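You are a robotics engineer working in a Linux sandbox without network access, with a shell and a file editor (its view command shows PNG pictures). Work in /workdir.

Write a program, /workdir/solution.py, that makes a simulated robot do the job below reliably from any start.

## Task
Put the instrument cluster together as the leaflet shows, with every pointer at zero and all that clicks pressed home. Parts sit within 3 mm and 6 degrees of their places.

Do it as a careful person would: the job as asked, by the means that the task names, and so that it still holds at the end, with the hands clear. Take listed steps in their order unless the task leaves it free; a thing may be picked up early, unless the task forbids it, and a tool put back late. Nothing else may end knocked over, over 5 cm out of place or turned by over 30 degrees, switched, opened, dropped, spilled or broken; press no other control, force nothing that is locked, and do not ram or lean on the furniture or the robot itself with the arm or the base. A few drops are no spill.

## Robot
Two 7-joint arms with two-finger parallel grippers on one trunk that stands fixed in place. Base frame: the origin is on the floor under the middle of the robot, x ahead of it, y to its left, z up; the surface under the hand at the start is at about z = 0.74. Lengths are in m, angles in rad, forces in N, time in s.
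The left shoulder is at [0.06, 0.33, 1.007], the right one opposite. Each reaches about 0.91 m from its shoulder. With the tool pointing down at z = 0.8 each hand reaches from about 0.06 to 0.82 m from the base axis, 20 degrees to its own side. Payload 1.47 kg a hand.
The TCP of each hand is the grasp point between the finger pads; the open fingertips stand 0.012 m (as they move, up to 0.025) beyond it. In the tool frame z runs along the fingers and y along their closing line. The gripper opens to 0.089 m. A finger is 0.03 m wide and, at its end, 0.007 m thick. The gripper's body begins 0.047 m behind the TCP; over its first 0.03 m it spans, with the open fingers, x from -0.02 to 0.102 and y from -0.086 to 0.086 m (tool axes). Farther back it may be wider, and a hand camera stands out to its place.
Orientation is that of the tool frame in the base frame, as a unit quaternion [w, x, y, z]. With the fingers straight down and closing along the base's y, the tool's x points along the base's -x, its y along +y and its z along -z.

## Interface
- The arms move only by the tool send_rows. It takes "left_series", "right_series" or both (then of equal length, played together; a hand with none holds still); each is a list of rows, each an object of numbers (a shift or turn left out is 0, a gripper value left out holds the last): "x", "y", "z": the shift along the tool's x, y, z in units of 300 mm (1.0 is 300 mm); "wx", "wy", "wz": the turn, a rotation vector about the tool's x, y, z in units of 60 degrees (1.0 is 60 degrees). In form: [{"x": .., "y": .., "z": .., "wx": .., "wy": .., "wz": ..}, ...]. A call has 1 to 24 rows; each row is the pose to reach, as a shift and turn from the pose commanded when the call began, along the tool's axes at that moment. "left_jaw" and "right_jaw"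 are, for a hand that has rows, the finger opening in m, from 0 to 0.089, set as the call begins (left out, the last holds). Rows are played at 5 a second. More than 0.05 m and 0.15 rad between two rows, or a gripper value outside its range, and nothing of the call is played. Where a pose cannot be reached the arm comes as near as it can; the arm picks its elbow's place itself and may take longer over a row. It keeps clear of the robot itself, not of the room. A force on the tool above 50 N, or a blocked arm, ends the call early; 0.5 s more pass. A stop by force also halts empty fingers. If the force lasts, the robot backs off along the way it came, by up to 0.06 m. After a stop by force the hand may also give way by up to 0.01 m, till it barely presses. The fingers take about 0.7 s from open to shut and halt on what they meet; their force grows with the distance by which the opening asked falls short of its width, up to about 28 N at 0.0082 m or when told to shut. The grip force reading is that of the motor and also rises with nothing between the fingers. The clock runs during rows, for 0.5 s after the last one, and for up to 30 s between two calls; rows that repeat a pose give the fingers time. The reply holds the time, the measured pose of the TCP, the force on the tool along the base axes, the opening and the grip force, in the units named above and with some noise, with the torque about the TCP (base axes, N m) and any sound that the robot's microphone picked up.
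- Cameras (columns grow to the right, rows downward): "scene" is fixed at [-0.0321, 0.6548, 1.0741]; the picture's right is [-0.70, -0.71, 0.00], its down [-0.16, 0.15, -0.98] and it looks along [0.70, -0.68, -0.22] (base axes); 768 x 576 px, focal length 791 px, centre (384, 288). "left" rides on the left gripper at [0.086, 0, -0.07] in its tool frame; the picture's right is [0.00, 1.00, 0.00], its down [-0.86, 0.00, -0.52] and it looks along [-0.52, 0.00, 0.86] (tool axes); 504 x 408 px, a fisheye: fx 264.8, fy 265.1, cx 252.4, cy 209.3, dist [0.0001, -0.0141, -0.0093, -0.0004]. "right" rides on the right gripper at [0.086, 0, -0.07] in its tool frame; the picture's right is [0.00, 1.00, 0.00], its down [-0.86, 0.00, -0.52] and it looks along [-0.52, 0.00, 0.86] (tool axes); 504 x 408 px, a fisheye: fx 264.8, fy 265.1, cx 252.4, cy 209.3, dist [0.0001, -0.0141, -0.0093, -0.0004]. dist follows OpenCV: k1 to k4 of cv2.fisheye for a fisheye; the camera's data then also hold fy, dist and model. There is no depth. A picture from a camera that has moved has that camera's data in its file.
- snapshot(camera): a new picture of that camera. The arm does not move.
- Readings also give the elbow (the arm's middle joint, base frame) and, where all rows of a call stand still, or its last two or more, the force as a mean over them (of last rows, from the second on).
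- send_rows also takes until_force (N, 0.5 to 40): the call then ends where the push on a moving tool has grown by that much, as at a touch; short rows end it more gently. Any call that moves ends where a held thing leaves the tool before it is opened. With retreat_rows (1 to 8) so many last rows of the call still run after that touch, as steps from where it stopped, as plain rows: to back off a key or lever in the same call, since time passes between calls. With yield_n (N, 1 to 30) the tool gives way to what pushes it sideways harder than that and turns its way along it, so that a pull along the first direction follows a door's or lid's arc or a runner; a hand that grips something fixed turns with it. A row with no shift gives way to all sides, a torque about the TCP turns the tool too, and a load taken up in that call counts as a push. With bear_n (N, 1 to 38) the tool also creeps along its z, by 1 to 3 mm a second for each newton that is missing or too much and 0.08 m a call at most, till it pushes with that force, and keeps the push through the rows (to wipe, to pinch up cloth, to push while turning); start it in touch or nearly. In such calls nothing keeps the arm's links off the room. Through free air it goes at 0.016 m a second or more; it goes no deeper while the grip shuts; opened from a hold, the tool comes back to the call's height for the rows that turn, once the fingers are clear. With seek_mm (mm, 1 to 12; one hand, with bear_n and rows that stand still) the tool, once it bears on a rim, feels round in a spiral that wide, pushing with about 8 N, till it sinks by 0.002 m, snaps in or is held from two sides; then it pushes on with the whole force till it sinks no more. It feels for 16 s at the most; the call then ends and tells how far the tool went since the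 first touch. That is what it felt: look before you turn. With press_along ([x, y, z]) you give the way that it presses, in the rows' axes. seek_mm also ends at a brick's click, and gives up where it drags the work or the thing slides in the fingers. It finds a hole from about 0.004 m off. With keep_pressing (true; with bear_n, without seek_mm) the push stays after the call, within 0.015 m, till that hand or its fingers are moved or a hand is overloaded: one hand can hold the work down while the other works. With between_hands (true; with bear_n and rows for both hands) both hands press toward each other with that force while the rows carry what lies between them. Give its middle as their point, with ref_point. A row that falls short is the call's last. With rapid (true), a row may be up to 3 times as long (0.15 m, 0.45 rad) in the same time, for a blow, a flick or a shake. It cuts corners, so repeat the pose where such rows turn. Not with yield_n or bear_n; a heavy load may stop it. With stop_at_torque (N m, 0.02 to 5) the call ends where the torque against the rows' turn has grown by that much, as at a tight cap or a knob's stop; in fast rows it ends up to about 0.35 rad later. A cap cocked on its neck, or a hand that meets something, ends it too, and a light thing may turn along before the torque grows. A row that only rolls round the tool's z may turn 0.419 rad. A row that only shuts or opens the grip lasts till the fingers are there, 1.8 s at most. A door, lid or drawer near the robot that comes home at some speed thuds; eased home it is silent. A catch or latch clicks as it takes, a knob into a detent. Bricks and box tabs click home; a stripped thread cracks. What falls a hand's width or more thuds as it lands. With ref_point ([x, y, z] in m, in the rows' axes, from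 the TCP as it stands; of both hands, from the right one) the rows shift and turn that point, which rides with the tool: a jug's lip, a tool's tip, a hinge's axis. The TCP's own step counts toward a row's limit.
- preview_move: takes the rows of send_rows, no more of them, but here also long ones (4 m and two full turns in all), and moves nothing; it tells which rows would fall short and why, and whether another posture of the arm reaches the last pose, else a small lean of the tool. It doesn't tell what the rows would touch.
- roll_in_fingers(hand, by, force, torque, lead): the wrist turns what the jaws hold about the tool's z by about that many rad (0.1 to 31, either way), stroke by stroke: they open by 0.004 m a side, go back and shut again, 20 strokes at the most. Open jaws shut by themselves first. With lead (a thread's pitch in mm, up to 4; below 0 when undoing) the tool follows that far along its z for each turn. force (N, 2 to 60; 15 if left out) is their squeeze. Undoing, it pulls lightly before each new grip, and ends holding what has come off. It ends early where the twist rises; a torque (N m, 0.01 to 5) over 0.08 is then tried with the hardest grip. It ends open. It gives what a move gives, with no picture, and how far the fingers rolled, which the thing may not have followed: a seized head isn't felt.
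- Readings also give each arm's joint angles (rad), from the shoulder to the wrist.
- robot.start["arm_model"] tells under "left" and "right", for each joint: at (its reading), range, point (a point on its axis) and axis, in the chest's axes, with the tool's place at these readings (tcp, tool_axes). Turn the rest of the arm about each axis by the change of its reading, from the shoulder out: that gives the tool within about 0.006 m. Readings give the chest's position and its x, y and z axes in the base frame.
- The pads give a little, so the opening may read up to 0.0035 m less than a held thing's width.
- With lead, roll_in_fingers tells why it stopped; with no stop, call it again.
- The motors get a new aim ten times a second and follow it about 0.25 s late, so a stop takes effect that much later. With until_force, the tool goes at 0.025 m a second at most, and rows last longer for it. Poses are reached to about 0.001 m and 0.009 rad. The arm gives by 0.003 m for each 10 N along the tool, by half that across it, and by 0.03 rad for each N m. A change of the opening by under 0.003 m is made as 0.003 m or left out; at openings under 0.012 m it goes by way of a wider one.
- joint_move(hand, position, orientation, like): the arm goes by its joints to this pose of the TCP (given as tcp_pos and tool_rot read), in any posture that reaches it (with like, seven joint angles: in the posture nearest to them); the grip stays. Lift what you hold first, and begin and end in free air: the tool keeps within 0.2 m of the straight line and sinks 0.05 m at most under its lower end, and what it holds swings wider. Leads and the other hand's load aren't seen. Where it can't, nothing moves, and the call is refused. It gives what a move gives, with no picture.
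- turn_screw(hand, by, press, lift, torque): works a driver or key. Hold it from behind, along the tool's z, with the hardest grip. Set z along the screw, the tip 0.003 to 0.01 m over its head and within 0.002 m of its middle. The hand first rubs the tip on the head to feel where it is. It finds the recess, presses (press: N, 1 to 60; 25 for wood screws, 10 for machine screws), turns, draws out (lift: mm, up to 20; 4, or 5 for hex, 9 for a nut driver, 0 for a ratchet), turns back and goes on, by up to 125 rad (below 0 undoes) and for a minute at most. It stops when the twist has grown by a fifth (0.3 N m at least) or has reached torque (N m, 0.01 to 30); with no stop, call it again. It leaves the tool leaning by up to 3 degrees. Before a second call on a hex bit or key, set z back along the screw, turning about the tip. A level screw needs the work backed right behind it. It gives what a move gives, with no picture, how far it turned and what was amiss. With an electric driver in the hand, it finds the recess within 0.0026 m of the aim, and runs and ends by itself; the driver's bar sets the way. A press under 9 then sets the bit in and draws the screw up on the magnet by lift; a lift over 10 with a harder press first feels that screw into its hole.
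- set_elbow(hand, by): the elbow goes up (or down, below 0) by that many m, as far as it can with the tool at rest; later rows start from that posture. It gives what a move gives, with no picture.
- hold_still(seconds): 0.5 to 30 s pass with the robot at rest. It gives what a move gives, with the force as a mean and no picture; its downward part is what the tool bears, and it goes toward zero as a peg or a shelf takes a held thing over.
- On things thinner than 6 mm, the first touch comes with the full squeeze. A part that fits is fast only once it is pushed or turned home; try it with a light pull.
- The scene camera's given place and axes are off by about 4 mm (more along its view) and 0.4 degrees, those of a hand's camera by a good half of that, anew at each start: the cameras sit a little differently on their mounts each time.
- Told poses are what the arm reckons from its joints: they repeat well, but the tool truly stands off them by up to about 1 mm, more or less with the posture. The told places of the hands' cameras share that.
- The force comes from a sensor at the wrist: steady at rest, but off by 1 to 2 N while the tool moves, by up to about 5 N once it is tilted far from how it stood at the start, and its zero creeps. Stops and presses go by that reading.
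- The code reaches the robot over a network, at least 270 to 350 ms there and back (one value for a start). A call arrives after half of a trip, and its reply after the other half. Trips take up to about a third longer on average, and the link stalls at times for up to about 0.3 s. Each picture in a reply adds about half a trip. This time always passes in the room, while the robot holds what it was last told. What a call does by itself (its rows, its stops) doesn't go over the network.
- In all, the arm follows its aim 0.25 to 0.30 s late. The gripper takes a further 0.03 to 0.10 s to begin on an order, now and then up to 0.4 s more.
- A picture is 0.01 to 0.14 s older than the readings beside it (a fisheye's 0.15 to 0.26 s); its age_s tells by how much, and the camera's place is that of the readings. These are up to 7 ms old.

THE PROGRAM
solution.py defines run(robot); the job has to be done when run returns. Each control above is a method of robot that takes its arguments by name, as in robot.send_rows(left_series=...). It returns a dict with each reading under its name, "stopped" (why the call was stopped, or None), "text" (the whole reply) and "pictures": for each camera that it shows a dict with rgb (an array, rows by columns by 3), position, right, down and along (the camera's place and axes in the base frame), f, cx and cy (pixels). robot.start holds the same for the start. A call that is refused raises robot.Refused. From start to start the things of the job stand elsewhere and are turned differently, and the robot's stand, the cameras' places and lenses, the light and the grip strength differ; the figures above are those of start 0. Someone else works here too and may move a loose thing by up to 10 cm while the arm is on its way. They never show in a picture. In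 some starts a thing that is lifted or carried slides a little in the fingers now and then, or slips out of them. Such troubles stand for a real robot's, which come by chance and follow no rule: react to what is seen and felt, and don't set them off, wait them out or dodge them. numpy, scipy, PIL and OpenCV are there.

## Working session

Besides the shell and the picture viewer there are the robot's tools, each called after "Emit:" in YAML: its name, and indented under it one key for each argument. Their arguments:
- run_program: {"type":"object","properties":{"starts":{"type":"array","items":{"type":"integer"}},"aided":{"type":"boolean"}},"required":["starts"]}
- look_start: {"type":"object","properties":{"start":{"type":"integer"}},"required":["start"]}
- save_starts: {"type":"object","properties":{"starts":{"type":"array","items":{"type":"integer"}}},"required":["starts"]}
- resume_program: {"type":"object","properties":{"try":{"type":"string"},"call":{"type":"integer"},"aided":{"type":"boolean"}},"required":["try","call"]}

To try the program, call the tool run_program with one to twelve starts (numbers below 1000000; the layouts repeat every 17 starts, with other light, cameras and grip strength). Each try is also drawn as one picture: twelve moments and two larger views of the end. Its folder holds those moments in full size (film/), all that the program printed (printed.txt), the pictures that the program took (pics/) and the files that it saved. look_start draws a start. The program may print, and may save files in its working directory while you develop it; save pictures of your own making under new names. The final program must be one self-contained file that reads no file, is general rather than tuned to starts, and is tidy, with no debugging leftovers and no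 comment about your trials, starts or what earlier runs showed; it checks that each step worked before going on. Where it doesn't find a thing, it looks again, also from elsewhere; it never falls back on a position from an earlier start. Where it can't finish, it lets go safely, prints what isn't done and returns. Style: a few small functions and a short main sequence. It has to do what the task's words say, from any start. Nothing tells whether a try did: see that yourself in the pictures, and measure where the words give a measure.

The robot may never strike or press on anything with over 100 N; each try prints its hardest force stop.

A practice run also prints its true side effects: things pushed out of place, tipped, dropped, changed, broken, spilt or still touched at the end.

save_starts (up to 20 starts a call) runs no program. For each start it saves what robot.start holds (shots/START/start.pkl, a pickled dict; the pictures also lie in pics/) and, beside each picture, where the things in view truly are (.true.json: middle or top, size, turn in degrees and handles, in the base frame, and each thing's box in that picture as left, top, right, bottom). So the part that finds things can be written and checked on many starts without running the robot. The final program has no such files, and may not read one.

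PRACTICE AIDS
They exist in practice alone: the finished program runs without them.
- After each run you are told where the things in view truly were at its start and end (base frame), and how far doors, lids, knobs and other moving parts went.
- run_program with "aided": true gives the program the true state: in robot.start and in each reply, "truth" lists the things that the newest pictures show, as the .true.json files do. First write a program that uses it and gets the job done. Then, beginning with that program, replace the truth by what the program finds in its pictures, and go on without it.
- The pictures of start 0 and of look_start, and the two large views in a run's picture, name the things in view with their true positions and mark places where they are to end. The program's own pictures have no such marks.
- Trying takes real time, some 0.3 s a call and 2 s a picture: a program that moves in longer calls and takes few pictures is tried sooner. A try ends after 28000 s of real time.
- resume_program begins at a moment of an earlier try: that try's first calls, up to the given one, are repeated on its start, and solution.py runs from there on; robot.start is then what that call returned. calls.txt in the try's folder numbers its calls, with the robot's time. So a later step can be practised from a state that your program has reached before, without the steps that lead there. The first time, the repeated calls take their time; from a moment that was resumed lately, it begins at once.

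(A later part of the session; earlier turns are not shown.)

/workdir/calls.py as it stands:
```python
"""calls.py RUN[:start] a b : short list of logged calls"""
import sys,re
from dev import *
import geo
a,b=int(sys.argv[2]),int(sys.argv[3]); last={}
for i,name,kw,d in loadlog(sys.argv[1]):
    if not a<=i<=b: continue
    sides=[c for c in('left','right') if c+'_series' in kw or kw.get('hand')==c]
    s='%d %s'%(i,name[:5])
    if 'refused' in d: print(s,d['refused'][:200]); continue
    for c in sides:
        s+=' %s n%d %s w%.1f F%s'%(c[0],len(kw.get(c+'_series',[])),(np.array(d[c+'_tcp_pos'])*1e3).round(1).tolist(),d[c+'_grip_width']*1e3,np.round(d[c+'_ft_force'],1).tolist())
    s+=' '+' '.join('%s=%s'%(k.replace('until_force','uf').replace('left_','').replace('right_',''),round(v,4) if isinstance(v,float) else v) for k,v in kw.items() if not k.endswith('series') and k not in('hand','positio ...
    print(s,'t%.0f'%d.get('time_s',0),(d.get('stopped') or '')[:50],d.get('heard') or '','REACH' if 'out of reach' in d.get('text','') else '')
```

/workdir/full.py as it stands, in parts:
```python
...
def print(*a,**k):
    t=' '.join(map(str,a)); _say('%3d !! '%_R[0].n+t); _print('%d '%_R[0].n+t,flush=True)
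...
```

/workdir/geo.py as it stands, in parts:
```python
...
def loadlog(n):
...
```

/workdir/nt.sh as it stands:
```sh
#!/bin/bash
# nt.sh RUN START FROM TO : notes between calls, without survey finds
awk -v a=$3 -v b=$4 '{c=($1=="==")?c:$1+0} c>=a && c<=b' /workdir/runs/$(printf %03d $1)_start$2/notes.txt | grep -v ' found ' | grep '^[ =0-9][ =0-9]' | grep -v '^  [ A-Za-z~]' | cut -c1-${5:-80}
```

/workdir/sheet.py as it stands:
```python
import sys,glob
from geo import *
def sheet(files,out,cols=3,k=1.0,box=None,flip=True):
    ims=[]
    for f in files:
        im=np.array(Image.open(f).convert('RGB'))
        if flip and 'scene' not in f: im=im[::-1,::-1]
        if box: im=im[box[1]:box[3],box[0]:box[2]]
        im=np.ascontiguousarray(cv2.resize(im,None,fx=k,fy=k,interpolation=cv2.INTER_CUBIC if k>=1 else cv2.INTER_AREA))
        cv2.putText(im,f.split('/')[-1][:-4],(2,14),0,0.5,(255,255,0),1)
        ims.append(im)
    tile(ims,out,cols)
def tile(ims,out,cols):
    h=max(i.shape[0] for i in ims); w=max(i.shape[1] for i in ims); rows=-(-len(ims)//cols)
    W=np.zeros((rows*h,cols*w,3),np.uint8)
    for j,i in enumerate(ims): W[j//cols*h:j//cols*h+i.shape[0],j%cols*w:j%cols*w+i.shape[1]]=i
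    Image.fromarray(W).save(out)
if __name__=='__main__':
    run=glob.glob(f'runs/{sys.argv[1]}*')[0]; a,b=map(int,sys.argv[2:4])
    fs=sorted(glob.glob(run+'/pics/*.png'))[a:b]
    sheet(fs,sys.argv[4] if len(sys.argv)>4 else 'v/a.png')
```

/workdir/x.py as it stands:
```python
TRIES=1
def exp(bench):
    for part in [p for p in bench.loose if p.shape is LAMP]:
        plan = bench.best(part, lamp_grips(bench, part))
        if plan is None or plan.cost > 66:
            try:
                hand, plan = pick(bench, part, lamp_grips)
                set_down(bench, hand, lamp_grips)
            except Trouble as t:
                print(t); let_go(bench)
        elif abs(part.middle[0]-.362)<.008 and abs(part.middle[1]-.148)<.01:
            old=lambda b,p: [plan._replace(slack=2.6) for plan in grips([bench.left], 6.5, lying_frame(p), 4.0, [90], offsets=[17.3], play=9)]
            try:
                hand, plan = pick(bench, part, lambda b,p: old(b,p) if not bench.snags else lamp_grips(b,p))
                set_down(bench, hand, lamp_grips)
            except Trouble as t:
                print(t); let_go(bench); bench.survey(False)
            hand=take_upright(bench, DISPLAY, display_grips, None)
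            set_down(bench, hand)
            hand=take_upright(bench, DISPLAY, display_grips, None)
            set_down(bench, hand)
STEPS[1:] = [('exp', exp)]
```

```bash
cd /workdir; for s in 0 1 2 8 9 33; do echo "--- $s"; ./nt.sh 32 $s 48 200 | grep -v "plan None"; done; grep "found lamp" runs/032_start*/notes.txt | awk '{print $5}' | sort -n | tr '\n' ' '
```

```text
--- 0
== exp (call 50, cpu 118)
 50 plan left 69.96 739 202.5 767.9 -0.2 180
 50 plan left 69.96 739 202.5 767.9 -0.2 180
 56 inspect lamp 0.77 731.8 198.6 745.3 -148.8 90
 56 plan left 71.04 738.7 202.5 767.6 -0.2 180
 56 plan left 9.68 683.3 205.7 797 -0.1 169.8
 56 plan left 9.68 683.3 205.7 797 -0.1 169.8
 62 inspect dial plate 0.92 653 205.7 767 -90.1 0.1
 62 plan left 9.68 683.1 205.6 797.1 -0.1 170
 66 still dial plate 0.89 -0.2 0.1 -0.2 0 0 0
 77 plan left 71.04 738.7 202.5 767.6 -0.2 180
 83 inspect lamp 0.77 732.5 198.6 746.7 -149.4 90
 83 plan left 67.37 741 204.3 767.7 9.8 180
 85 still lamp 0.66 0.1 0 -0.5 0 -0.6 0
 90 plan left 2.98 423.4 153 776.2 0 180
 96 plan left 5.89 554.7 90 776 175.7 180
 96 plan left 71.23 737.8 156.2 767.9 -0.2 180
 96 plan left 71.23 737.8 156.2 767.9 -0.2 180
102 inspect lamp 0.81 730 159.7 745.6 -29 90
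102 plan left 72.93 737.6 155.8 767.6 -0.2 180
104 still lamp 0.69 -0.6 0 -0.5 0 1.4 0
109 plan left 2.98 438.4 193 776.2 0 180
115 plan left 67.64 737.5 270.2 770.8 -9.2 165
115 plan left 67.64 737.5 270.2 770.8 -9.2 165
121 inspect lamp 0.75 733.3 266.1 746 171 90
121 plan left 68.17 737.7 270.1 770.7 -9.4 165
123 still lamp 0.70 -0.3 0 -0.3 0 0.6 0
128 plan left 2.98 443.4 288 776.2 0 180
138 !! The cluster is put together.
138 !! cpu 146
--- 1
== exp (call 50, cpu 118)
 50 plan left 58.09 553.4 190.8 773.8 -84.4 180
 50 plan left 56.95 413.2 266.1 774 118.2 180
 50 plan right 67.45 526.8 295.4 778.3 -171.7 155
 50 plan right 67.45 526.8 295.4 778.3 -171.7 155
 58 inspect lamp 0.78 524.9 294.3 750.2 91.3 90
 58 plan right 70.96 522.8 294 778 179.4 145
 58 plan left -1.58 556 286.7 778.8 -15 180
 66 top  -0.66 556 286.7 778.8 -15 180
 68 shove lamp 10.00 556 286.7 778.9 -15 180
 68 plan left 64.28 512.3 307.8 773.9 -70.3 180
 74 inspect lamp 0.79 514.2 296.6 751.4 92.5 90
 74 plan left 64.49 519 296.9 774.7 2.1 180
 78 still lamp 0.60 -0.3 0 0.1 0 0.4 0
 83 plan left 3.36 438.6 286.6 774 0 180
 87 plan left 3.46 428 232.3 774.2 39.3 180
 91 !! The cluster is put together.
 91 !! cpu 124
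--- 2
== exp (call 50, cpu 116)
 50 plan left 56.95 427.8 246.4 767 -35.6 180
 50 plan left 2.98 467.2 36.3 775.7 50.8 180
 50 plan left 72.90 572.3 305.4 775.3 -0.1 180
 50 plan left 72.90 572.3 305.4 775.3 -0.1 180
 56 inspect lamp 0.75 584.2 309.4 751.7 -28.2 90
 56 plan left 72.88 571.2 305.3 775.3 -0.1 180
 56 plan left 1.37 599.2 305 780.2 90 180
 62 top  -1.85 599.2 305 780.2 90 180
 64 shove lamp 17.00 599.2 305 779.1 90 180
 64 plan left 70.87 562.1 306.5 775.3 89.9 180
 70 inspect lamp 0.08 564.5 307.9 752.1 -22.3 90
 70 plan left 75.84 572.7 307.3 778.2 -20.1 165
 70 plan left 0.71 600.8 306 782 0 180
 76 top  -1.35 600.8 306 782 0 180
 78 shove lamp 10.00 600.8 306 781.4 0 180
 78 plan left 61.99 562.8 306.3 775 79.9 180
 84 inspect lamp 0.25 563.9 312.3 749.4 -6.7 90
 84 plan left 64.87 571 306.9 775.3 79.2 180
 86 still lamp 0.72 -0.6 0 -1 0 0.8 0
 91 plan left 2.98 479.8 218.9 775.4 -45 180
 97 plan left 59.78 473.1 156.7 775.4 -10.1 180
101 !! The cluster is put together.
101 !! cpu 142
--- 8
== exp (call 48, cpu 120)
 48 plan left 2.98 392.3 240.6 775.1 -90.4 180
 48 plan left 64.27 366.6 86.4 775.3 -9.9 180
 48 plan left 57.95 570.4 125 775 -108.6 180
 48 plan right 83.20 478.7 293.3 779.3 -179.9 155
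 48 plan right 83.20 478.7 293.3 779.3 -179.9 155
 56 inspect lamp 0.80 477.5 296.4 752 59.2 90
 56 plan right 79.93 475.4 294.9 779.2 170.1 145
 56 plan left -1.58 505.6 279.8 780 -30 180
 64 top  -0.55 505.6 279.8 780 -30 180
 66 shove lamp 17.00 505.6 279.8 780.2 -30 180
 66 plan left 73.79 464.6 304.6 779.2 56.5 155
 72 inspect lamp 0.08 460.3 306.5 754.1 58.2 90
 72 plan left 68.05 461.1 278 776.8 -9.9 180
 76 still lamp 0.72 0.1 0 1 0 1.6 0
 81 plan left 3.16 428.1 132.8 775.1 0 180
 91 !! The cluster is put together.
 91 !! cpu 137
--- 9
== exp (call 50, cpu 115)
 50 plan left 63.89 737.4 131.1 770.1 -9.3 165
 50 plan left 74.94 736.8 100.1 770.1 -10.1 165
 50 plan left 74.94 736.8 100.1 770.1 -10.1 165
 56 inspect lamp 0.76 730.4 97.6 744.2 141.3 90
 56 plan left 73.29 737.3 100.6 770.1 -10.1 165
 56 plan left 4.18 716.9 105.9 773.9 -105 180
 62 top  -1.96 716.9 105.9 773.9 -105 180
 64 shove lamp 17.00 716.9 105.9 772.7 -105 180
 64 plan left 65.58 752 95.4 771 51.9 155
 70 inspect lamp 0.18 749.5 93.6 745.6 125.9 90
 70 plan left 67.47 743.4 95.4 770.1 -31.9 165
 74 still lamp 0.80 -0.4 0 1.3 0 -0.2 0
 79 plan left 3.25 479 82.8 775.3 0 180
 85 plan left 7.62 423.5 65.1 775.5 72 180
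 85 plan left 62.64 750 40.9 769.9 -20.9 165
 89 !! The cluster is put together.
 89 !! cpu 131
--- 33
== exp (call 48, cpu 121)
 48 plan left 4.03 395.9 191.5 775.4 103.1 180
 48 plan left 56.95 361.6 149.6 775.2 -0.9 180
 48 plan left 6.03 383.4 149.3 775.3 179.1 180
 54 inspect lamp 0.76 365.2 148.9 753.8 -88.2 90
 54 plan left 7.81 382.6 150.5 774.9 -175.8 180
 56 still lamp 0.76 -0.1 0 -0.1 0 -1.4 0
 63 plan left 3.26 427.7 134 775.4 0 180
 69 plan left 51.62 480.2 383 779 -32.2 180
 69 plan left 51.62 480.2 383 779 -32.2 180
 75 inspect display 0.71 487 378.9 755.9 -122.6 90
 75 plan left 51.72 480.7 382.9 779 -32.6 180
 77 still display 0.63 0.2 -0.1 -0.9 0 0.2 0
 82 plan left 2.20 554.8 148.8 775.9 -90 180
 88 plan left 2.20 554.8 148.8 775.9 -90 180
 94 inspect display 0.77 555.2 139.2 753.7 0.2 90
 94 plan left 2.20 555.2 148.7 775.3 -89.8 180
 96 still display 0.61 -0.5 -0.1 0.5 0 0.1 0
110 hand-over display 0.65 0 1.9 -2 -1.5 0.5 0.9
124 plan left 7.52 399.3 264.5 775.9 -45 180
124 plan left 7.52 399.3 264.5 775.9 -45 180
133 inspect display 0.40 407 256 754.5 45.6 90
133 plan left 2.20 403.1 259.6 775.3 -43.2 180
135 still display 0.55 -0.8 0 0.9 0 -1.6 0
149 hand-over display 0.62 0 1.5 -1 -4.4 0.1 -178.8
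163 plan left 61.42 693.6 182.2 767.2 -139.6 180
163 plan left 56.95 404.2 333.3 775.5 33.9 180
167 !! The cluster is put together.
167 !! cpu 150
0.48 0.51 0.52 0.60 0.63 0.63 0.63 0.64 0.64 0.65 0.65 0.65 0.65 0.65 0.66 0.66 0.66 0.66 0.67 0.67 0.67 0.67 0.67 0.68 0.68 0.68 0.68 0.69 0.69 0.69 0.72 
```

```bash
cd /workdir && cat > t78.py <<'E'
"truth changes over a run: RUN:START [word]"
from dev import *
last={}
for i,n,kw,d in loadlog(sys.argv[1]):
    for t in d.get('truth') or []:
        if 'centre' not in t or not any(w in t['name'] for w in (sys.argv[2:] or ['lamp','pointer','button','display','dial pl','hood','lens','circuit','housing','board'])): continue
        c=np.array(t['centre'])*1e3; L=last.setdefault(t['name'],[])
        if not any(np.linalg.norm(c-o[0])<1.6 and abs(t.get('tilt',0)-o[1])<8 for o in L):
            L.append((c,t.get('tilt',0)))
            if i>50: print(i,t['name'][:16],c.round(),t.get('yaw'),t.get('tilt'))
E
python3 t78.py 32:8; echo; python3 t78.py 32:2; echo;  python3 t78.py 32:9; echo; python3 t78.py 32:1; python3 calls.py 32:8 57 91 | cut -c1-130
```

```text
65 blue dial lamp [470. 278. 754.] -37.0 90
81 blue dial lamp [470. 278. 774.] -40.0 94
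82 blue dial lamp [470. 278. 853.] -40.0 94
83 blue dial lamp [450. 133. 853.] -92.0 94
84 blue dial lamp [449. 134. 792.] -92.0 94
85 blue dial lamp [450. 134. 754.] -93.0 94
86 long orange poin [442. 177. 759.] -75.0 4
87 long orange poin [442. 182. 753.] -5.0 90

63 blue dial lamp [576. 306. 754.] 169.0 90
77 blue dial lamp [571. 307. 754.] 170.0 90
91 blue dial lamp [570. 307. 774.] 170.0 90
92 blue dial lamp [570. 306. 854.] 170.0 90
93 blue dial lamp [496. 203. 854.] -135.0 90
94 blue dial lamp [497. 203. 793.] -135.0 90
95 blue dial lamp [496. 203. 754.] -135.0 90

63 blue dial lamp [741.  99. 746.] -33.0 87
78 blue dial lamp [742. 100. 747.] -31.0 92
79 blue dial lamp [742.  99. 768.] -31.0 92
80 blue dial lamp [742. 100. 852.] -31.0 92
81 blue dial lamp [500.  84. 851.] -89.0 92
82 blue dial lamp [501.  84. 794.] -89.0 92
83 blue dial lamp [502.  83. 754.] -89.0 92

67 blue dial lamp [520. 297. 754.] -86.0 90
83 blue dial lamp [520. 297. 774.] -86.0 90
84 blue dial lamp [461. 287. 793.] -88.0 90
85 blue dial lamp [462. 287. 754.] -88.0 90
57 joint r n0 [392.4, -499.9, 944.9] w59.9 F[0.0, 0.0, -0.2]  t124   
58 send_ r n2 [394.2, -500.2, 945.1] w59.9 F[-0.3, 0.2, 0.0]  t125   
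59 send_ l n1 [393.7, 500.3, 944.8] w0.0 F[-0.1, -0.4, -0.4] jaw=0.0 t127   
60 joint l n0 [506.0, 278.6, 875.1] w0.0 F[-0.3, -0.1, 0.5]  t129   
61 send_ l n5 [505.5, 281.4, 795.8] w0.0 F[-0.4, -0.2, 0.4]  t130   
62 send_ l n3 [505.2, 279.8, 791.9] w0.0 F[-0.2, 0.1, 0.2] uf=4 t132   
63 send_ l n2 [505.6, 278.6, 789.4] w0.0 F[-0.2, 0.0, 0.0] uf=4 t133   
64 send_ l n7 [505.9, 280.1, 779.4] w0.0 F[-0.3, -0.2, 0.6] uf=2.0 t135 stopped in row 7 (left hand): the force on the too  
65 send_ l n12 [488.0, 289.5, 779.9] w0.0 F[-0.2, -0.3, -0.1] uf=5 t139   
66 send_ l n5 [488.1, 289.8, 810.4] w0.0 F[-0.1, -0.2, 0.2]  t140   
67 send_ l n2 [488.1, 289.5, 874.3] w59.9 F[-0.4, 0.3, -0.3] jaw=0.06 t143   
68 joint l n0 [396.3, 273.6, 880.7] w60.3 F[-0.4, 0.4, 0.4]  t145   
69 send_ l n2 [396.4, 273.5, 880.6] w59.9 F[-0.4, 0.3, 0.5]  t146   
70 snaps camera=left t0   
71 send_ l n5 [462.5, 229.6, 880.7] w59.9 F[-0.7, 0.2, 0.5] jaw=0.06 t149   
72 snaps camera=left t0   
73 send_ l n1 [462.4, 229.8, 880.7] w25.2 F[-0.7, 0.2, 0.5] jaw=0.0258 t158   
74 joint l n0 [460.9, 277.6, 875.5] w25.2 F[-0.1, -0.5, -0.1]  t160   
75 send_ l n4 [460.6, 278.8, 804.6] w25.2 F[-0.1, -0.3, -0.1]  t162   
76 snaps camera=left t0   
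77 send_ l n5 [461.8, 278.6, 793.6] w25.2 F[-0.2, -0.2, -0.2] uf=4 t164   
78 send_ l n2 [462.1, 278.6, 790.7] w25.2 F[-0.2, -0.1, 0.1] uf=4 t165   
79 send_ l n8 [461.0, 278.6, 776.8] w25.2 F[-0.2, -0.2, -0.1] uf=4 t168   
80 send_ l n2 [461.1, 278.6, 777.0] w18.9 F[-0.1, -0.2, 0.0] jaw=0.0 t169   
81 send_ l n3 [461.2, 278.6, 796.7] w18.9 F[-0.3, 0.0, -0.1]  t170   
82 send_ l n2 [461.1, 278.9, 875.0] w18.9 F[-0.2, -0.3, -0.1]  t172   
83 joint l n0 [445.2, 141.5, 875.1] w18.9 F[0.0, 0.0, 0.3]  t174   
84 send_ l n4 [444.4, 141.9, 814.6] w18.9 F[0.0, 0.1, -0.2]  t176   
85 send_ l n19 [445.4, 141.8, 776.5] w18.9 F[-0.4, -0.1, 0.5] uf=2 t180 stopped in row 16 (left hand): the force on the to  
86 send_ l n2 [444.3, 140.4, 776.3] w26.3 F[-0.9, -2.3, -0.8] jaw=0.0269 t181   
87 send_ l n5 [444.8, 141.0, 826.7] w26.3 F[-0.2, -0.2, -0.1]  t183   
88 send_ l n3 [444.9, 141.4, 875.0] w26.3 F[-0.1, 0.0, -0.1]  t184   
89 send_ r n2 [394.1, -500.1, 945.1] w59.9 F[0.0, 0.2, 0.0]  t186   
90 joint l n0 [392.7, 500.2, 944.6] w26.3 F[-0.3, -0.4, -0.5]  t188   
91 send_ l n2 [392.9, 500.0, 944.6] w26.3 F[-0.4, -0.4, -0.4]  t189   
```

```bash
cd /workdir && grep "found lamp 0.[45]" runs/032_start*/notes.txt; sed -n 30,80p dev.py
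```

```text
runs/032_start0/notes.txt: 50 found lamp 0.51 720.8 163.9 762.8 0 180
runs/032_start2/notes.txt: 70 found lamp 0.52 435.7 249.4 754 0 180
runs/032_start2/notes.txt: 84 found lamp 0.48 487.1 163.2 762 0 180
            cv2.circle(im,(int((u[0]+.5)*k),int((u[1]+.5)*k)),1,[(255,0,0),(255,255,0),(0,255,255),(255,0,255)][j%4] if o else (90,90,255),-1)
        px.append(v.project(P).mean(0))
    if crop:
        im=np.pad(im,((crop,crop),(crop,crop),(0,0))); c=np.clip((px[0]*k).astype(int),0,[504*k,408*k])+crop; im=im[c[1]-crop//2:c[1]+crop//2,c[0]-crop//2:c[0]+crop//2]
    return np.ascontiguousarray(im[::-1,::-1])
import pickle
def survey(n):
    d=glob.glob('/workdir/runs/01[67]_start%d'%n)[0]; f=open(d+'/log.pkl','rb'); hands={c:FakeHand(c) for c in('left','right')}; V=[]; truth={}
    while True:
        try: i,name,kw,r=pickle.load(f)
        except EOFError: break
        for t in r.get('truth') or []: truth[(t['name'],tuple(t['centre']))]=t
        for c in hands:
            if c+'_grip_width' in r: hands[c].pose=toldpose(r,c)
            if c in r['pictures']:
                p=dict(r['pictures'][c]); p['rgb']=np.array(Image.open(d+'/lp/'+p['key']).convert('RGB')); v=View(p,hands[c]); v.call=i; v.side=c; V.append(v)
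    return V,hands,list(truth.values())
def named(truth,word): return [t for t in truth if word in t['name']]
def zoomed(v,P,size=40,px=200):
    g=(np.arange(px)+.5)*size/px-size/2
    W=np.array(P)+np.stack(np.broadcast_arrays(-g[:,None],-g[None,:],0),-1)*MM
    return np.clip(sample(v.rgb,v.project(apply(inv(v.camera),W)),cv2.INTER_CUBIC),0,255).astype(np.uint8)
def best_view(V,P):
    def cost(v):
        c=apply(inv(v.camera),np.array([P])); return np.linalg.norm(c)/max(unit(c)[0,2],.1)+(0 if v.shows(c)[0] else 9)
    return min(V,key=cost)

def off(A,B):
    D=inv(A)@B; return np.r_[D[:3,3]*1e3,np.degrees(rotvec(D))].round(2)
def truepose(t,shape):
    return pose(t['centre'])@turn(z=t['yaw'])@pose(-shape.middle)
def _ready(n):
    "survey views of a layout with calibrated, white balanced hands"
    V,hands,T=survey(n); V=[v for v in V if v.call>0]; H=truepose(named(T,'housing')[0],HOUSING)
    for c,h in hands.items():
        W=[v for v in V if v.side==c]; h.white=W[-2].white(); P=[Part(HOUSING,H),Part(CIRCUIT,H@shift(0,150,-16.4))]; h.share=calibrate(h,W[-2:],P); h.housing=P[0].pose; h.circuit=P[1].pose
    return V,hands,T,H

def ready(n):
    import os
    V,hands,T=survey(n); V=[v for v in V if v.call>0]; T=[t for t in T if 'yaw' in t]; H=truepose(named(T,'housing')[0],HOUSING); f='/workdir/v/cal%d.pkl'%n
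    if not os.path.exists(f):
        _,h2,_,_=_ready(n); pickle.dump({c:h.__dict__ for c,h in h2.items()},open(f,'wb'))
    for c,d in pickle.load(open(f,'rb')).items(): hands[c].__dict__.update(d)
    return V,hands,T,H
def patchview(v,shape,T,size=None,px=240,extra=()):
    "a zoomed view with the outline of the painted shape"
    c=apply(inv(v.camera)@T,shape.middle); half=size or shape.radius/MM+6
    across=unit(np.cross((0,1,0),c)); F=pose(c,np.transpose([-across,-np.cross(unit(c),across),unit(c)])); st=np.linspace(-half,half,px); P=apply(F,grid(st,st))
    im=np.clip(255*(np.maximum(sample(v.rgb,v.project(P),cv2.INTER_CUBIC),0)/255)**.8,0,255).astype(np.uint8)
    for k,(sh,W) in enumerate([(shape,T),*extra]):
```

```bash
cd /workdir && echo "TRIES=3" > x.py && wc -l src/*.py && cat mk.sh && cat full.py && cat devlog.py && cat src/10_base.py src/15_shapes.py
```

```text
  114 src/10_base.py
  236 src/15_shapes.py
  258 src/20_vision.py
  205 src/30_hand.py
  190 src/40_bench.py
  346 src/50_handling.py
  154 src/55_lens.py
  233 src/60_steps.py
 1736 total
#!/bin/bash
# mk.sh [experiment.py]: sources + dev logger + experiment -> solution.py
cd /workdir
if [ -z "$1" ]; then cat src/*.py > solution.py; else cat src/*.py devlog.py "$@" > solution.py; fi
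python3 -m py_compile solution.py

import time as _time, traceback as _tb
_run=run; _R=[None]; _N=[None]
def _say(t): _N[0].write(t+'\n'); _N[0].flush()
_print=print
def print(*a,**k):
    t=' '.join(map(str,a)); _say('%3d !! '%_R[0].n+t); _print('%d '%_R[0].n+t,flush=True)
def note(what,name,value,T):
    _say('%3d %s %s %.2f '%(_R[0].n,what,name,value)+' '.join('%g'%x for x in (np.r_[T[:3,3]*1e3,np.degrees(rotvec(T))] if np.linalg.norm(T[:3,3])<.15 else show(T)).round(1)+0))
def _wrap(name,step):
    def f(bench):
        _say('== %s (call %d, cpu %.0f)'%(name,_R[0].n,_time.process_time()))
        step(bench)
    return f
def run(robot):
    _N[0]=open('notes.txt','w'); _R[0]=Logged(robot,REPLAY)
    STEPS[:]=[(n,_wrap(n,s)) for k,(n,s) in enumerate(STEPS) if k not in SKIP]
    if TRIES: globals()['ATTEMPTS']=TRIES
    try: _run(_R[0])
    except Exception: print(_tb.format_exc()[-900:])
    print('cpu %.0f'%_time.process_time())
REPLAY=None; SKIP=(); TRIES=None


import pickle as _pk, glob as _glob, os as _os
from PIL import Image as _Image
np.set_printoptions(suppress=True,precision=3,linewidth=200)
def show(T): return np.r_[T[:3,3]*1e3,heading(T),np.degrees(np.arccos(np.clip(T[2,2],-1,1)))].round(2)
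def off(A,B):
    D=inv(A)@B; return np.r_[D[:3,3]*1e3,np.degrees(rotvec(D))].round(2)
def at(x,y,z,yaw=-90): return pose((x,y,z))@turn(z=yaw)
class Logged:
    """development only: records every call and reply; replays an earlier log up to a call"""
    def __init__(s,robot,replay=None):
        s._r=robot; s.Refused=robot.Refused; s.n=0; s.f=open('log.pkl','wb'); s.old=[]; _os.makedirs('lp',exist_ok=True)
        if replay:
            s.dir=sorted(_glob.glob('/workdir/runs/'+(replay[0] if isinstance(replay[0],str) else '%03d_*'%replay[0])))[0]; f=open(s.dir+'/log.pkl','rb')
            s.old=[_pk.load(f) for k in range(replay[1]+1)]
            s.start=s._old('start',{})
        else:
            s.start=robot.start; s._put('start',{},robot.start)
    def _old(s,name,kw):
        n,was,kw0,d=s.old[s.n]
        assert was==name,(n,was,name)
        _pk.dump((n,was,kw0,d),s.f); s.f.flush()
        if 'refused' in d: raise s.Refused(d['refused'])
        d=dict(d); d['pictures']={c:dict(p,rgb=np.array(_Image.open(_glob.glob('/workdir/runs/*/lp/'+p['key'])[0]).convert('RGB'))) for c,p in d['pictures'].items()}
        return d
    def _put(s,name,kw,r):
        d={k:v for k,v in r.items() if k!='pictures'}; d['pictures']={}
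        for c,p in (r.get('pictures') or {}).items():
            key='%03d_%s_%s.png'%(s.n,c,_os.urandom(3).hex()); cv2.imwrite('lp/'+key,p['rgb'][...,::-1],[cv2.IMWRITE_PNG_COMPRESSION,1])
            d['pictures'][c]=dict({a:b for a,b in p.items() if a!='rgb'},key=key)
        _pk.dump((s.n,name,kw,d),s.f); s.f.flush()
    def __getattr__(s,name):
        fn=getattr(s._r,name)
        def call(**kw):
            s.n+=1
            if s.n<len(s.old): return s._old(name,kw)
            try: r=fn(**kw)
            except s.Refused as e:
                s._put(name,kw,{'refused':str(e)}); raise
            s._put(name,kw,r); return r
        return call
def told(h):
    import re
    t=[l for l in h.text.split('\n') if not re.match(r'(left_|right_|time_s|chest|.* joints allow)',l)]
    print('  ',h.robot.n,h.side,show(h.pose)[:3],'F',h.force,'w',round(h.width,1),' | '.join(t)[:400])
"""Puts the instrument cluster together in the order of the leaflet.

Poses are 4x4 matrices. Part frames have x to the right and y to the rear of the
finished cluster and z up; their measures are given in mm.
"""
from collections import namedtuple
from functools import lru_cache
from itertools import product

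import cv2
import numpy as np
from scipy.spatial.transform import Rotation

MM = 1e-3


class Trouble(Exception):
    """A step did not work out."""


# ---------------------------------------------------------------- poses

def pose(position=(0, 0, 0), rotation=np.eye(3)):
    T = np.eye(4)
    T[:3, :3], T[:3, 3] = rotation, position
    return T


def shift(x=0.0, y=0.0, z=0.0):
    """A shift in mm."""
    return pose(np.array([x, y, z]) * MM)


def spin(vector):
    """A turn by a rotation vector in rad."""
    return pose(rotation=cv2.Rodrigues(np.array(vector, float))[0])


def turn(x=0.0, y=0.0, z=0.0):
    """A turn by a rotation vector in degrees."""
    return spin(np.radians([x, y, z]))


def inv(T):
    return pose(-T[:3, :3].T @ T[:3, 3], T[:3, :3].T)


def apply(T, points):
    return np.asarray(points) @ T[:3, :3].T + T[:3, 3]


def rotvec(T):
    return Rotation.from_matrix(T[:3, :3]).as_rotvec()


def unit(v):
    return v / (np.linalg.norm(v, axis=-1, keepdims=True) + 1e-12)


def grid(xs, ys):
    """Points in the plane z = 0, rows by columns, from coordinates in mm."""
    return np.stack(np.broadcast_arrays(xs[None], ys[:, None], 0.0), -1) * MM


def heading(T):
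    return np.degrees(np.arctan2(T[1, 0], T[0, 0]))


def tilt(T):
    return np.degrees(np.arccos(np.clip(T[2, 2], -1, 1)))


def level(T):
    return pose(T[:3, 3]) @ turn(z=heading(T))


def apart(A, B):
    """The distance in mm and the angle in degrees between two poses."""
    return np.linalg.norm(A[:3, 3] - B[:3, 3]) / MM, np.degrees(np.linalg.norm(rotvec(inv(A) @ B)))


def blend(A, B, t):
    T = A @ spin(rotvec(inv(A) @ B) * t)
    T[:3, 3] = A[:3, 3] + t * (B[:3, 3] - A[:3, 3])
    return T


def sweep(A, B, roll):
    """Poses from A to B that turn about their own z the way round that comes nearest to roll (rad)."""
    D = inv(A) @ B
    twist = np.arctan2(D[1, 0] - D[0, 1], D[0, 0] + D[1, 1])
    twist += 2 * np.pi * round((roll - twist) / (2 * np.pi))
    return [blend(A, B @ spin((0, 0, -twist)), t) @ spin((0, 0, twist * t)) for t in np.linspace(0, 1, 4)]


DOWN = turn(y=180)
CAMERA = shift(85.6, 0, -69.9) @ turn(y=-31.15) @ turn(z=90)


def hand_at(position, yaw=0.0, lean=0.0):
    """A tool pose pointing down; at yaw 0 its camera is on the robot's side, and lean tips it forward."""
    return pose(position) @ turn(z=yaw) @ turn(y=-lean) @ DOWN


def tip_length(width):
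    """How far the fingertips stand beyond the TCP (mm) at this opening (mm)."""
    return np.sqrt(55 ** 2 - (width / 2 - 9) ** 2) - 29.0


def pinch(width, depth, yaw=0.0, offset=0.0, lean=0.0):
    """A tool pose that grips the origin, offset mm toward the camera and depth mm over the fingers' lowest corner."""
    a = np.radians(lean)
    beyond = (depth - (15.5 - np.sign(lean) * offset) * abs(np.sin(a))) / np.cos(a)
    return hand_at((0, 0, 0), yaw, lean) @ shift(-offset, 0, beyond - tip_length(width))


# ---------------------------------------------------------------- shapes

# A colour is u = log(red / green), v = log(blue / green), their tolerance and the range of log(green), all against
# white. Gloss and shade may stretch it along u, while v falls by slant.
Colour = namedtuple('Colour', 'u v tolerance dark light stretch slant', defaults=[1.0, 0.0])
BLUE, GREEN = Colour(-0.47, 0.41, 0.09, -2.0, 0.2), Colour(-0.52, -0.32, 0.22, -2.0, 0.2)
MINT, GLASS = Colour(-0.19, -0.07, 0.08, -1.2, 0.6), Colour(-0.29, 0.32, 0.08, -1.5, 0.2)
WHITE, BLACK = Colour(-0.02, 0.02, 0.14, -0.1, 2.0), Colour(-0.03, 0.07, 0.25, -5.0, -0.75)
GREY, OLIVE = Colour(-0.04, 0.07, 0.1, -1.2, 0.3), Colour(-0.04, -0.2, 0.14, -1.4, 0.4)
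COBALT, IVORY = Colour(-0.47, 0.57, 0.09, -2.5, 0.2, 3.5, 0.6), Colour(0.0, 0.01, 0.16, -0.5, 2.0)
RED, ORANGE = Colour(1.15, 0.0, 0.65, -3.0, 0.2), Colour(0.65, -0.1, 0.62, -1.5, 0.5)
AMBER, SLATE = Colour(0.18, -0.52, 0.28, -2.0, 0.5), Colour(-0.03, 0.07, 0.2, -5.0, -0.4)


def line(a, b, sign=0, step=4.0):
    """Edge samples: point, tangent and contrast (1: brighter on the tangent's left seen from above)."""
    a, b = np.array(a, float), np.array(b, float)
    n = max(2, int(np.linalg.norm(b - a) / step))
    t = np.linspace(0, 1, n + 2)[1:-1, None]
    return np.hstack([(a + t * (b - a)) * MM, np.tile([*unit(b - a), sign], (n, 1))])


def frame(x, y, z, w, h, sign=0, step=4.0):
    corners = [(x + i * w / 2, y + j * h / 2, z) for i, j in ((-1, -1), (1, -1), (1, 1), (-1, 1))]
    return np.vstack([line(corners[k - 1], corners[k], sign, step) for k in range(4)])


def ring(x, y, z, r, sign=0, n=16):
    a = np.arange(n) * 2 * np.pi / n
    c, s, one = np.cos(a), np.sin(a), np.ones(n)
    return np.stack([(x + r * c) * MM, (y + r * s) * MM, z * one * MM, -s, c, 0 * one, sign * one], 1)


def slab(origin, rays, low, high, axis):
    along = np.where(np.abs(rays[..., axis]) < 1e-9, 1e-9, rays[..., axis])
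    a, b = (low - origin[axis]) / along, (high - origin[axis]) / along
    return np.minimum(a, b), np.maximum(a, b)


class Box:
    def __init__(self, x, y, z, colour=None):
        self.low, self.high = np.sort([x, y, z], 1).T * MM
        self.colour, self.hull = colour, np.array([(a, b, c) for a in x for b in y for c in z]) * MM

    def span(self, origin, rays):
        """Where the rays enter and leave the solid."""
        enter, leave = zip(*(slab(origin, rays, self.low[k], self.high[k], k) for k in range(3)))
        return np.max(enter, 0), np.min(leave, 0)

    def outline(self, eye):
        (x0, y0, z0), (x1, y1, z1) = self.low / MM, self.high / MM
        return np.vstack([frame((x0 + x1) / 2, (y0 + y1) / 2, z, x1 - x0, y1 - y0, 0, 1.2) for z in (z0, z1)]
                         + [line((x, y, z0), (x, y, z1), 0, 1.2) for x in (x0, x1) for y in (y0, y1)])

    def gap(self, points):
        """The least sideways distance to points that the box comes to or passes when it moves along z."""
        points = points[points[:, 2] < self.high[2] + 0.7 * MM, :2]
        outside = np.maximum(0, np.maximum(self.low[:2] - points, points - self.high[:2]))
        return np.hypot(*outside.T).min(initial=1.0) / MM


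class Rod:
    """An upright cylinder."""

    def __init__(self, x, y, z, r, colour=None):
        self.centre, self.z, self.r = np.array([x, y]) * MM, np.array(z) * MM, r * MM
        self.colour, self.hull = colour, np.vstack([ring(x, y, end, r)[:, :3] for end in z])

    def span(self, origin, rays):
        o, d = origin[:2] - self.centre, rays[..., :2]
        a, b = d[..., 0] ** 2 + d[..., 1] ** 2 + 1e-14, d @ o
        square = b * b - a * (o @ o - self.r ** 2)
        root = np.sqrt(np.abs(square)) * np.sign(square)
        enter, leave = slab(origin, rays, *self.z, 2)
        return np.maximum((-b - root) / a, enter), np.minimum((-b + root) / a, leave)

    def outline(self, eye):
        (x, y), (z0, z1), r, way = self.centre / MM, self.z / MM, self.r / MM, eye[:2] - self.centre
        sides = np.arctan2(way[1], way[0]) + np.arccos(self.r / max(self.r, np.linalg.norm(way))) * np.array([-1, 1])
        return np.vstack([ring(x, y, z, r, 0, int(6 * r)) for z in (z0, z1)]
                         + [line((*p, z0), (*p, z1), 0, 1.0) for p in zip(x + r * np.cos(sides), y + r * np.sin(sides))])


class Shape:
    """Coloured solids.

    rests are the poses in which they lie over the ground, marks the edges that show them (else their
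    outlines do), keys the colours by which they are found, flips the moves that are easy to mistake,
    and tips the degrees by which they may lie aslant.
    """

    def __init__(self, name, solids, rests=(), marks=(), keys=None, flips=(), tips=0.01):
        self.name, self.solids, self.rests, self.marks, self.tips = name, solids, rests, list(marks), tips
        self.hull = np.vstack([solid.hull for solid in solids])
        self.middle = (self.hull.min(0) + self.hull.max(0)) / 2
        self.radius = np.linalg.norm(self.hull - self.middle, axis=1).max()
        self.big, self.flips = self.radius > 0.05, [np.eye(4), *flips]
        self.colours = list(dict.fromkeys(solid.colour for solid in solids if solid.colour))
        self.keys = keys or self.colours

    def edges(self, eye):
        return np.vstack(self.marks or [solid.outline(eye) for solid in self.solids])

    def cast(self, eye, rays):
        """How far the rays go to the shape, and the number of the colour that they meet (-1: none)."""
        depth, paint = np.full(rays.shape[:-1], np.inf), np.full(rays.shape[:-1], -1)
        for solid in self.solids:
            enter, leave = solid.span(eye, rays)
            first = (enter > 0) & (enter < leave) & (enter < depth)
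            depth[first], paint[first] = enter[first], self.colours.index(solid.colour) if solid.colour else -1
        return depth, paint

    def hides(self, eye, points, margin=0.6 * MM):
        depth = np.linalg.norm(points - eye, axis=-1)
        rays, hidden = (points - eye) / depth[..., None], np.zeros(depth.shape, bool)
        for solid in self.solids:
            enter, leave = solid.span(eye, rays)
            hidden |= (enter > 0) & (np.minimum(leave, depth) - enter > margin)
        return hidden

    def gap(self, points):
        return min(solid.gap(points) for solid in self.solids)


def gripper_shape(width, grow=0.0):
    """The gripper in its tool frame, with the edges of the fingers that its camera sees."""
    h, t, g = width / 2, tip_length(width), grow
    solids, marks = [Box((-40, 38), (-54, 54), (-150, -44 + g)), Box((38, 112), (-22, 22), (-110, -50))], []
    for s in (-1, 1):
        solids += [Box((-15.5 - g, 15.5 + g), (s * (h - g), s * (h + 7 + g)), (t - 42, t + g)),
                   Box((-8 - g, 8 + g), (s * h, s * (h + 13 + g)), (t - 42, t - 9 + g)),
                   Box((-16 - g, 16 + g), (s * (h - g - 2), s * (h + 17 + g)), (-60, t - 41 + g)),
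                   Box((-11 - g, 11 + g), (s * h, s * (h / 2 + 52 + g)), (-60, t - 46 + g))]
        marks += [line((15.25, s * (h + 7.3), t - 15), (15.25, s * (h + 7.3), t - 4), 0, 1.0),
                  line((-15.35, s * (h + 0.3), t - 19), (-15.35, s * (h + 0.3), t - 3), 0, 1.5),
                  line((-14, s * (h + 0.3), t - 1.2), (14, s * (h + 0.3), t - 1.2), 0, 2.0)]
    return Shape('gripper', solids, marks=marks)


def walls(x, y, z, thick, colour=None):
    return ([Box((-x, x), (s * y, s * (y - thick)), z, colour) for s in (-1, 1)]
            + [Box((s * x, s * (x - thick)), (-y, y), z, colour) for s in (-1, 1)])


def mirrored(*places):
    return [(s * x, y) for x, y in places for s in (-1, 1)]


def pointer_shape(name, radius, length):
    """The origin is on top of the hub, and the needle lies along x."""
    return Shape(name, [Rod(0, 0, (-10, 0), radius, BLACK), Box((radius, length), (-1.1, 1.1), (-6, -4.5), ORANGE)],
                 [shift(z=10)])


SOCKETS, SPINDLES = mirrored((21, 27), (79, -29)), mirrored((48, 6), (105, -2))
SLOT, STEM, ZERO = (0, -33), (108, -36), -135

HOUSING = Shape('housing', walls(128, 52, (-30, 0), 2, WHITE) + [Box((-126, 126), (-50, 50), (-30, -28), WHITE)],
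                [shift(z=30)], [frame(0, 0, 0, 256, 104, 1), frame(0, 0, 0, 252, 100, -1)],
                flips=[shift(-18), shift(18)])
CIRCUIT = Shape('circuit board',
                [Box((-124, 124), (-48, 48), (-1.6, 0), GREEN), Rod(*STEM, (0, 50), 1.6)]
                + [Rod(*p, (0, 8), 14.4, WHITE) for p in SPINDLES] + [Rod(*p, (8, 26), 1.2) for p in SPINDLES],
                [shift(z=13.6)],
                [frame(0, 0, 0, 248, 96, step=8), frame(*SLOT, 0, 24.8, 3.7, -1, 3)]
                + [ring(*p, 0, 3.6, -1, 12) for p in SOCKETS] + [ring(*p, 8, 14.5, 1, 24) for p in SPINDLES],
                flips=[turn(z=180)], tips=1)
DIAL = Shape('dial plate',
             [Box((-124, 124), (-48, 48), (-2, 0), SLATE), Box((-14, 14), (29, 43), (0, 11), SLATE)]
             + [Box((x * 80, x * 100), (y * 38, y * 46), (-19, -2)) for x in (-1, 1) for y in (-1, 1)],
             [shift(z=19)],
             [frame(0, 0, 0, 248, 96, step=6), frame(*SLOT, 0, 31.7, 13.7)]
             + [ring(*p, 0, r + d * 0.45, d, 24) for p, r in zip(SPINDLES, (37.75, 37.75, 16.75, 16.75))
                for d in (-1, 1)],
             flips=[turn(z=180)], tips=1)
SCALES = Shape('dial plate', DIAL.solids, marks=DIAL.marks[1:])
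HOOD = Shape('hood', walls(131, 55, (-23, 0), 7, BLACK), [shift(z=23)],
             [frame(0, 0, z, w, h) for z, w, h in ((0, 262, 110), (0, 248, 96), (-23, 262, 110))], tips=2)
LENS = Shape('lens', [Box((-134, 134), (-58, 58), (-11, 0), GLASS), Rod(*STEM, (0, 0.3), 6.5, BLACK)], [shift(z=20)],
             [ring(*STEM, 0.3, 6.5, -1, 24), ring(*STEM, 0.3, 3.7, 1, 12), frame(0, 0, 0, 268, 116, 1, 8)],
             [GLASS], [turn(z=180), *(shift(x) @ turn(z=yaw) for x in (-12, 12) for yaw in (0, 180))])
LAMP = Shape('lamp', [Rod(0, 0, (-4.5, 0), 3.25, COBALT), Rod(0, 0, (0, 9), 5.7, COBALT),
                      Rod(0, 0, (9, 14), 2.5, IVORY)], 
             [shift(z=5.75) @ turn(x=90), np.eye(4), shift(z=4.5), shift(z=14) @ turn(x=180)])
CASE, TONGUE = Box((-17, 17), (-8, 8), (0, 15), GREY), Box((-12, 12), (-1.5, 1.5), (-4.5, 0), BLACK)
DISPLAY = Shape('display',
                [CASE, TONGUE, Box((-17, 17), (-7.9, 7.9), (15, 15.05), OLIVE), Box((-15, 15), (-7.8, -6.6), (15, 15.1), AMBER)],
                [shift(z=8) @ turn(x=90), np.eye(4), shift(z=15) @ turn(x=180)], [CASE.outline(None), TONGUE.outline(None)],
                [GREY, OLIVE], [shift(z=7.5) @ turn(x=x) @ turn(z=z) @ shift(z=-7.5)
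                                for x in range(0, 360, 90) for z in (0, 180)][1:], 15)
BUTTON = Shape('button', [Rod(0, 0, (-13, 0), 4.7, RED), Rod(0, 0, (-13, -1), 5.4, RED)], [shift(z=13)])
LONG, SHORT = pointer_shape('long pointer', 7, 35), pointer_shape('short pointer', 5.5, 16)

# In the housing, the dial plate's outer edge is easily mistaken for the rim.
AS_FITTED = {DIAL: SCALES}

# The kit board has the frame of the housing that stands on it; the leaflet leans back from its foot.
BOARD = Shape('kit board', [Box((-423, 147), (-93, 217), (-38, -30)), Box((-407.8, -196.2), (36, 68), (-30, -24))]
              + [Box((x * 58, x * 66), (104, 196), (-30, -18)) for x in (-1, 1)]
              + [Box((x * 110, x * 137), (y * 35, y * 60), (-30, -16)) for x in (-1, 1) for y in (-1, 1)]
              + [Rod(-200 - 54 * k, 0, (-30, -24), 7) for k in range(4)] + [Rod(-200, -55, (-30, -24), 3)])
FOOT = Shape('leaflet', [Box((-210, 210), (0, 30), (0, 1), WHITE), Box((-210, 210), (-20, 0), (0, 1), MINT)],
             [shift(z=-8)])
LEAFLET = Shape('leaflet', [Box((-225, 225), (-3, 10), (0, 330))])


class Part:
    """A shape at a pose."""

    def __init__(self, shape, where):
        self.shape, self.pose = shape, where

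    @property
    def middle(self):
        return apply(self.pose, self.shape.middle)

    @property
    def upright(self):
        return tilt(self.pose) < 30

    @property
    def inverted(self):
        return tilt(self.pose) > 135

    @property
    def bottom(self):
        return apply(self.pose, self.shape.hull)[:, 2].min()

    def same(self, other):
        return (self.overlaps(other, 0.4) and self.upright == other.upright
                and abs(self.middle[2] - other.middle[2]) < 3 * MM)

    def overlaps(self, other, share):
        return np.linalg.norm((self.middle - other.middle)[:2]) < share * max(self.shape.radius, other.shape.radius)
```

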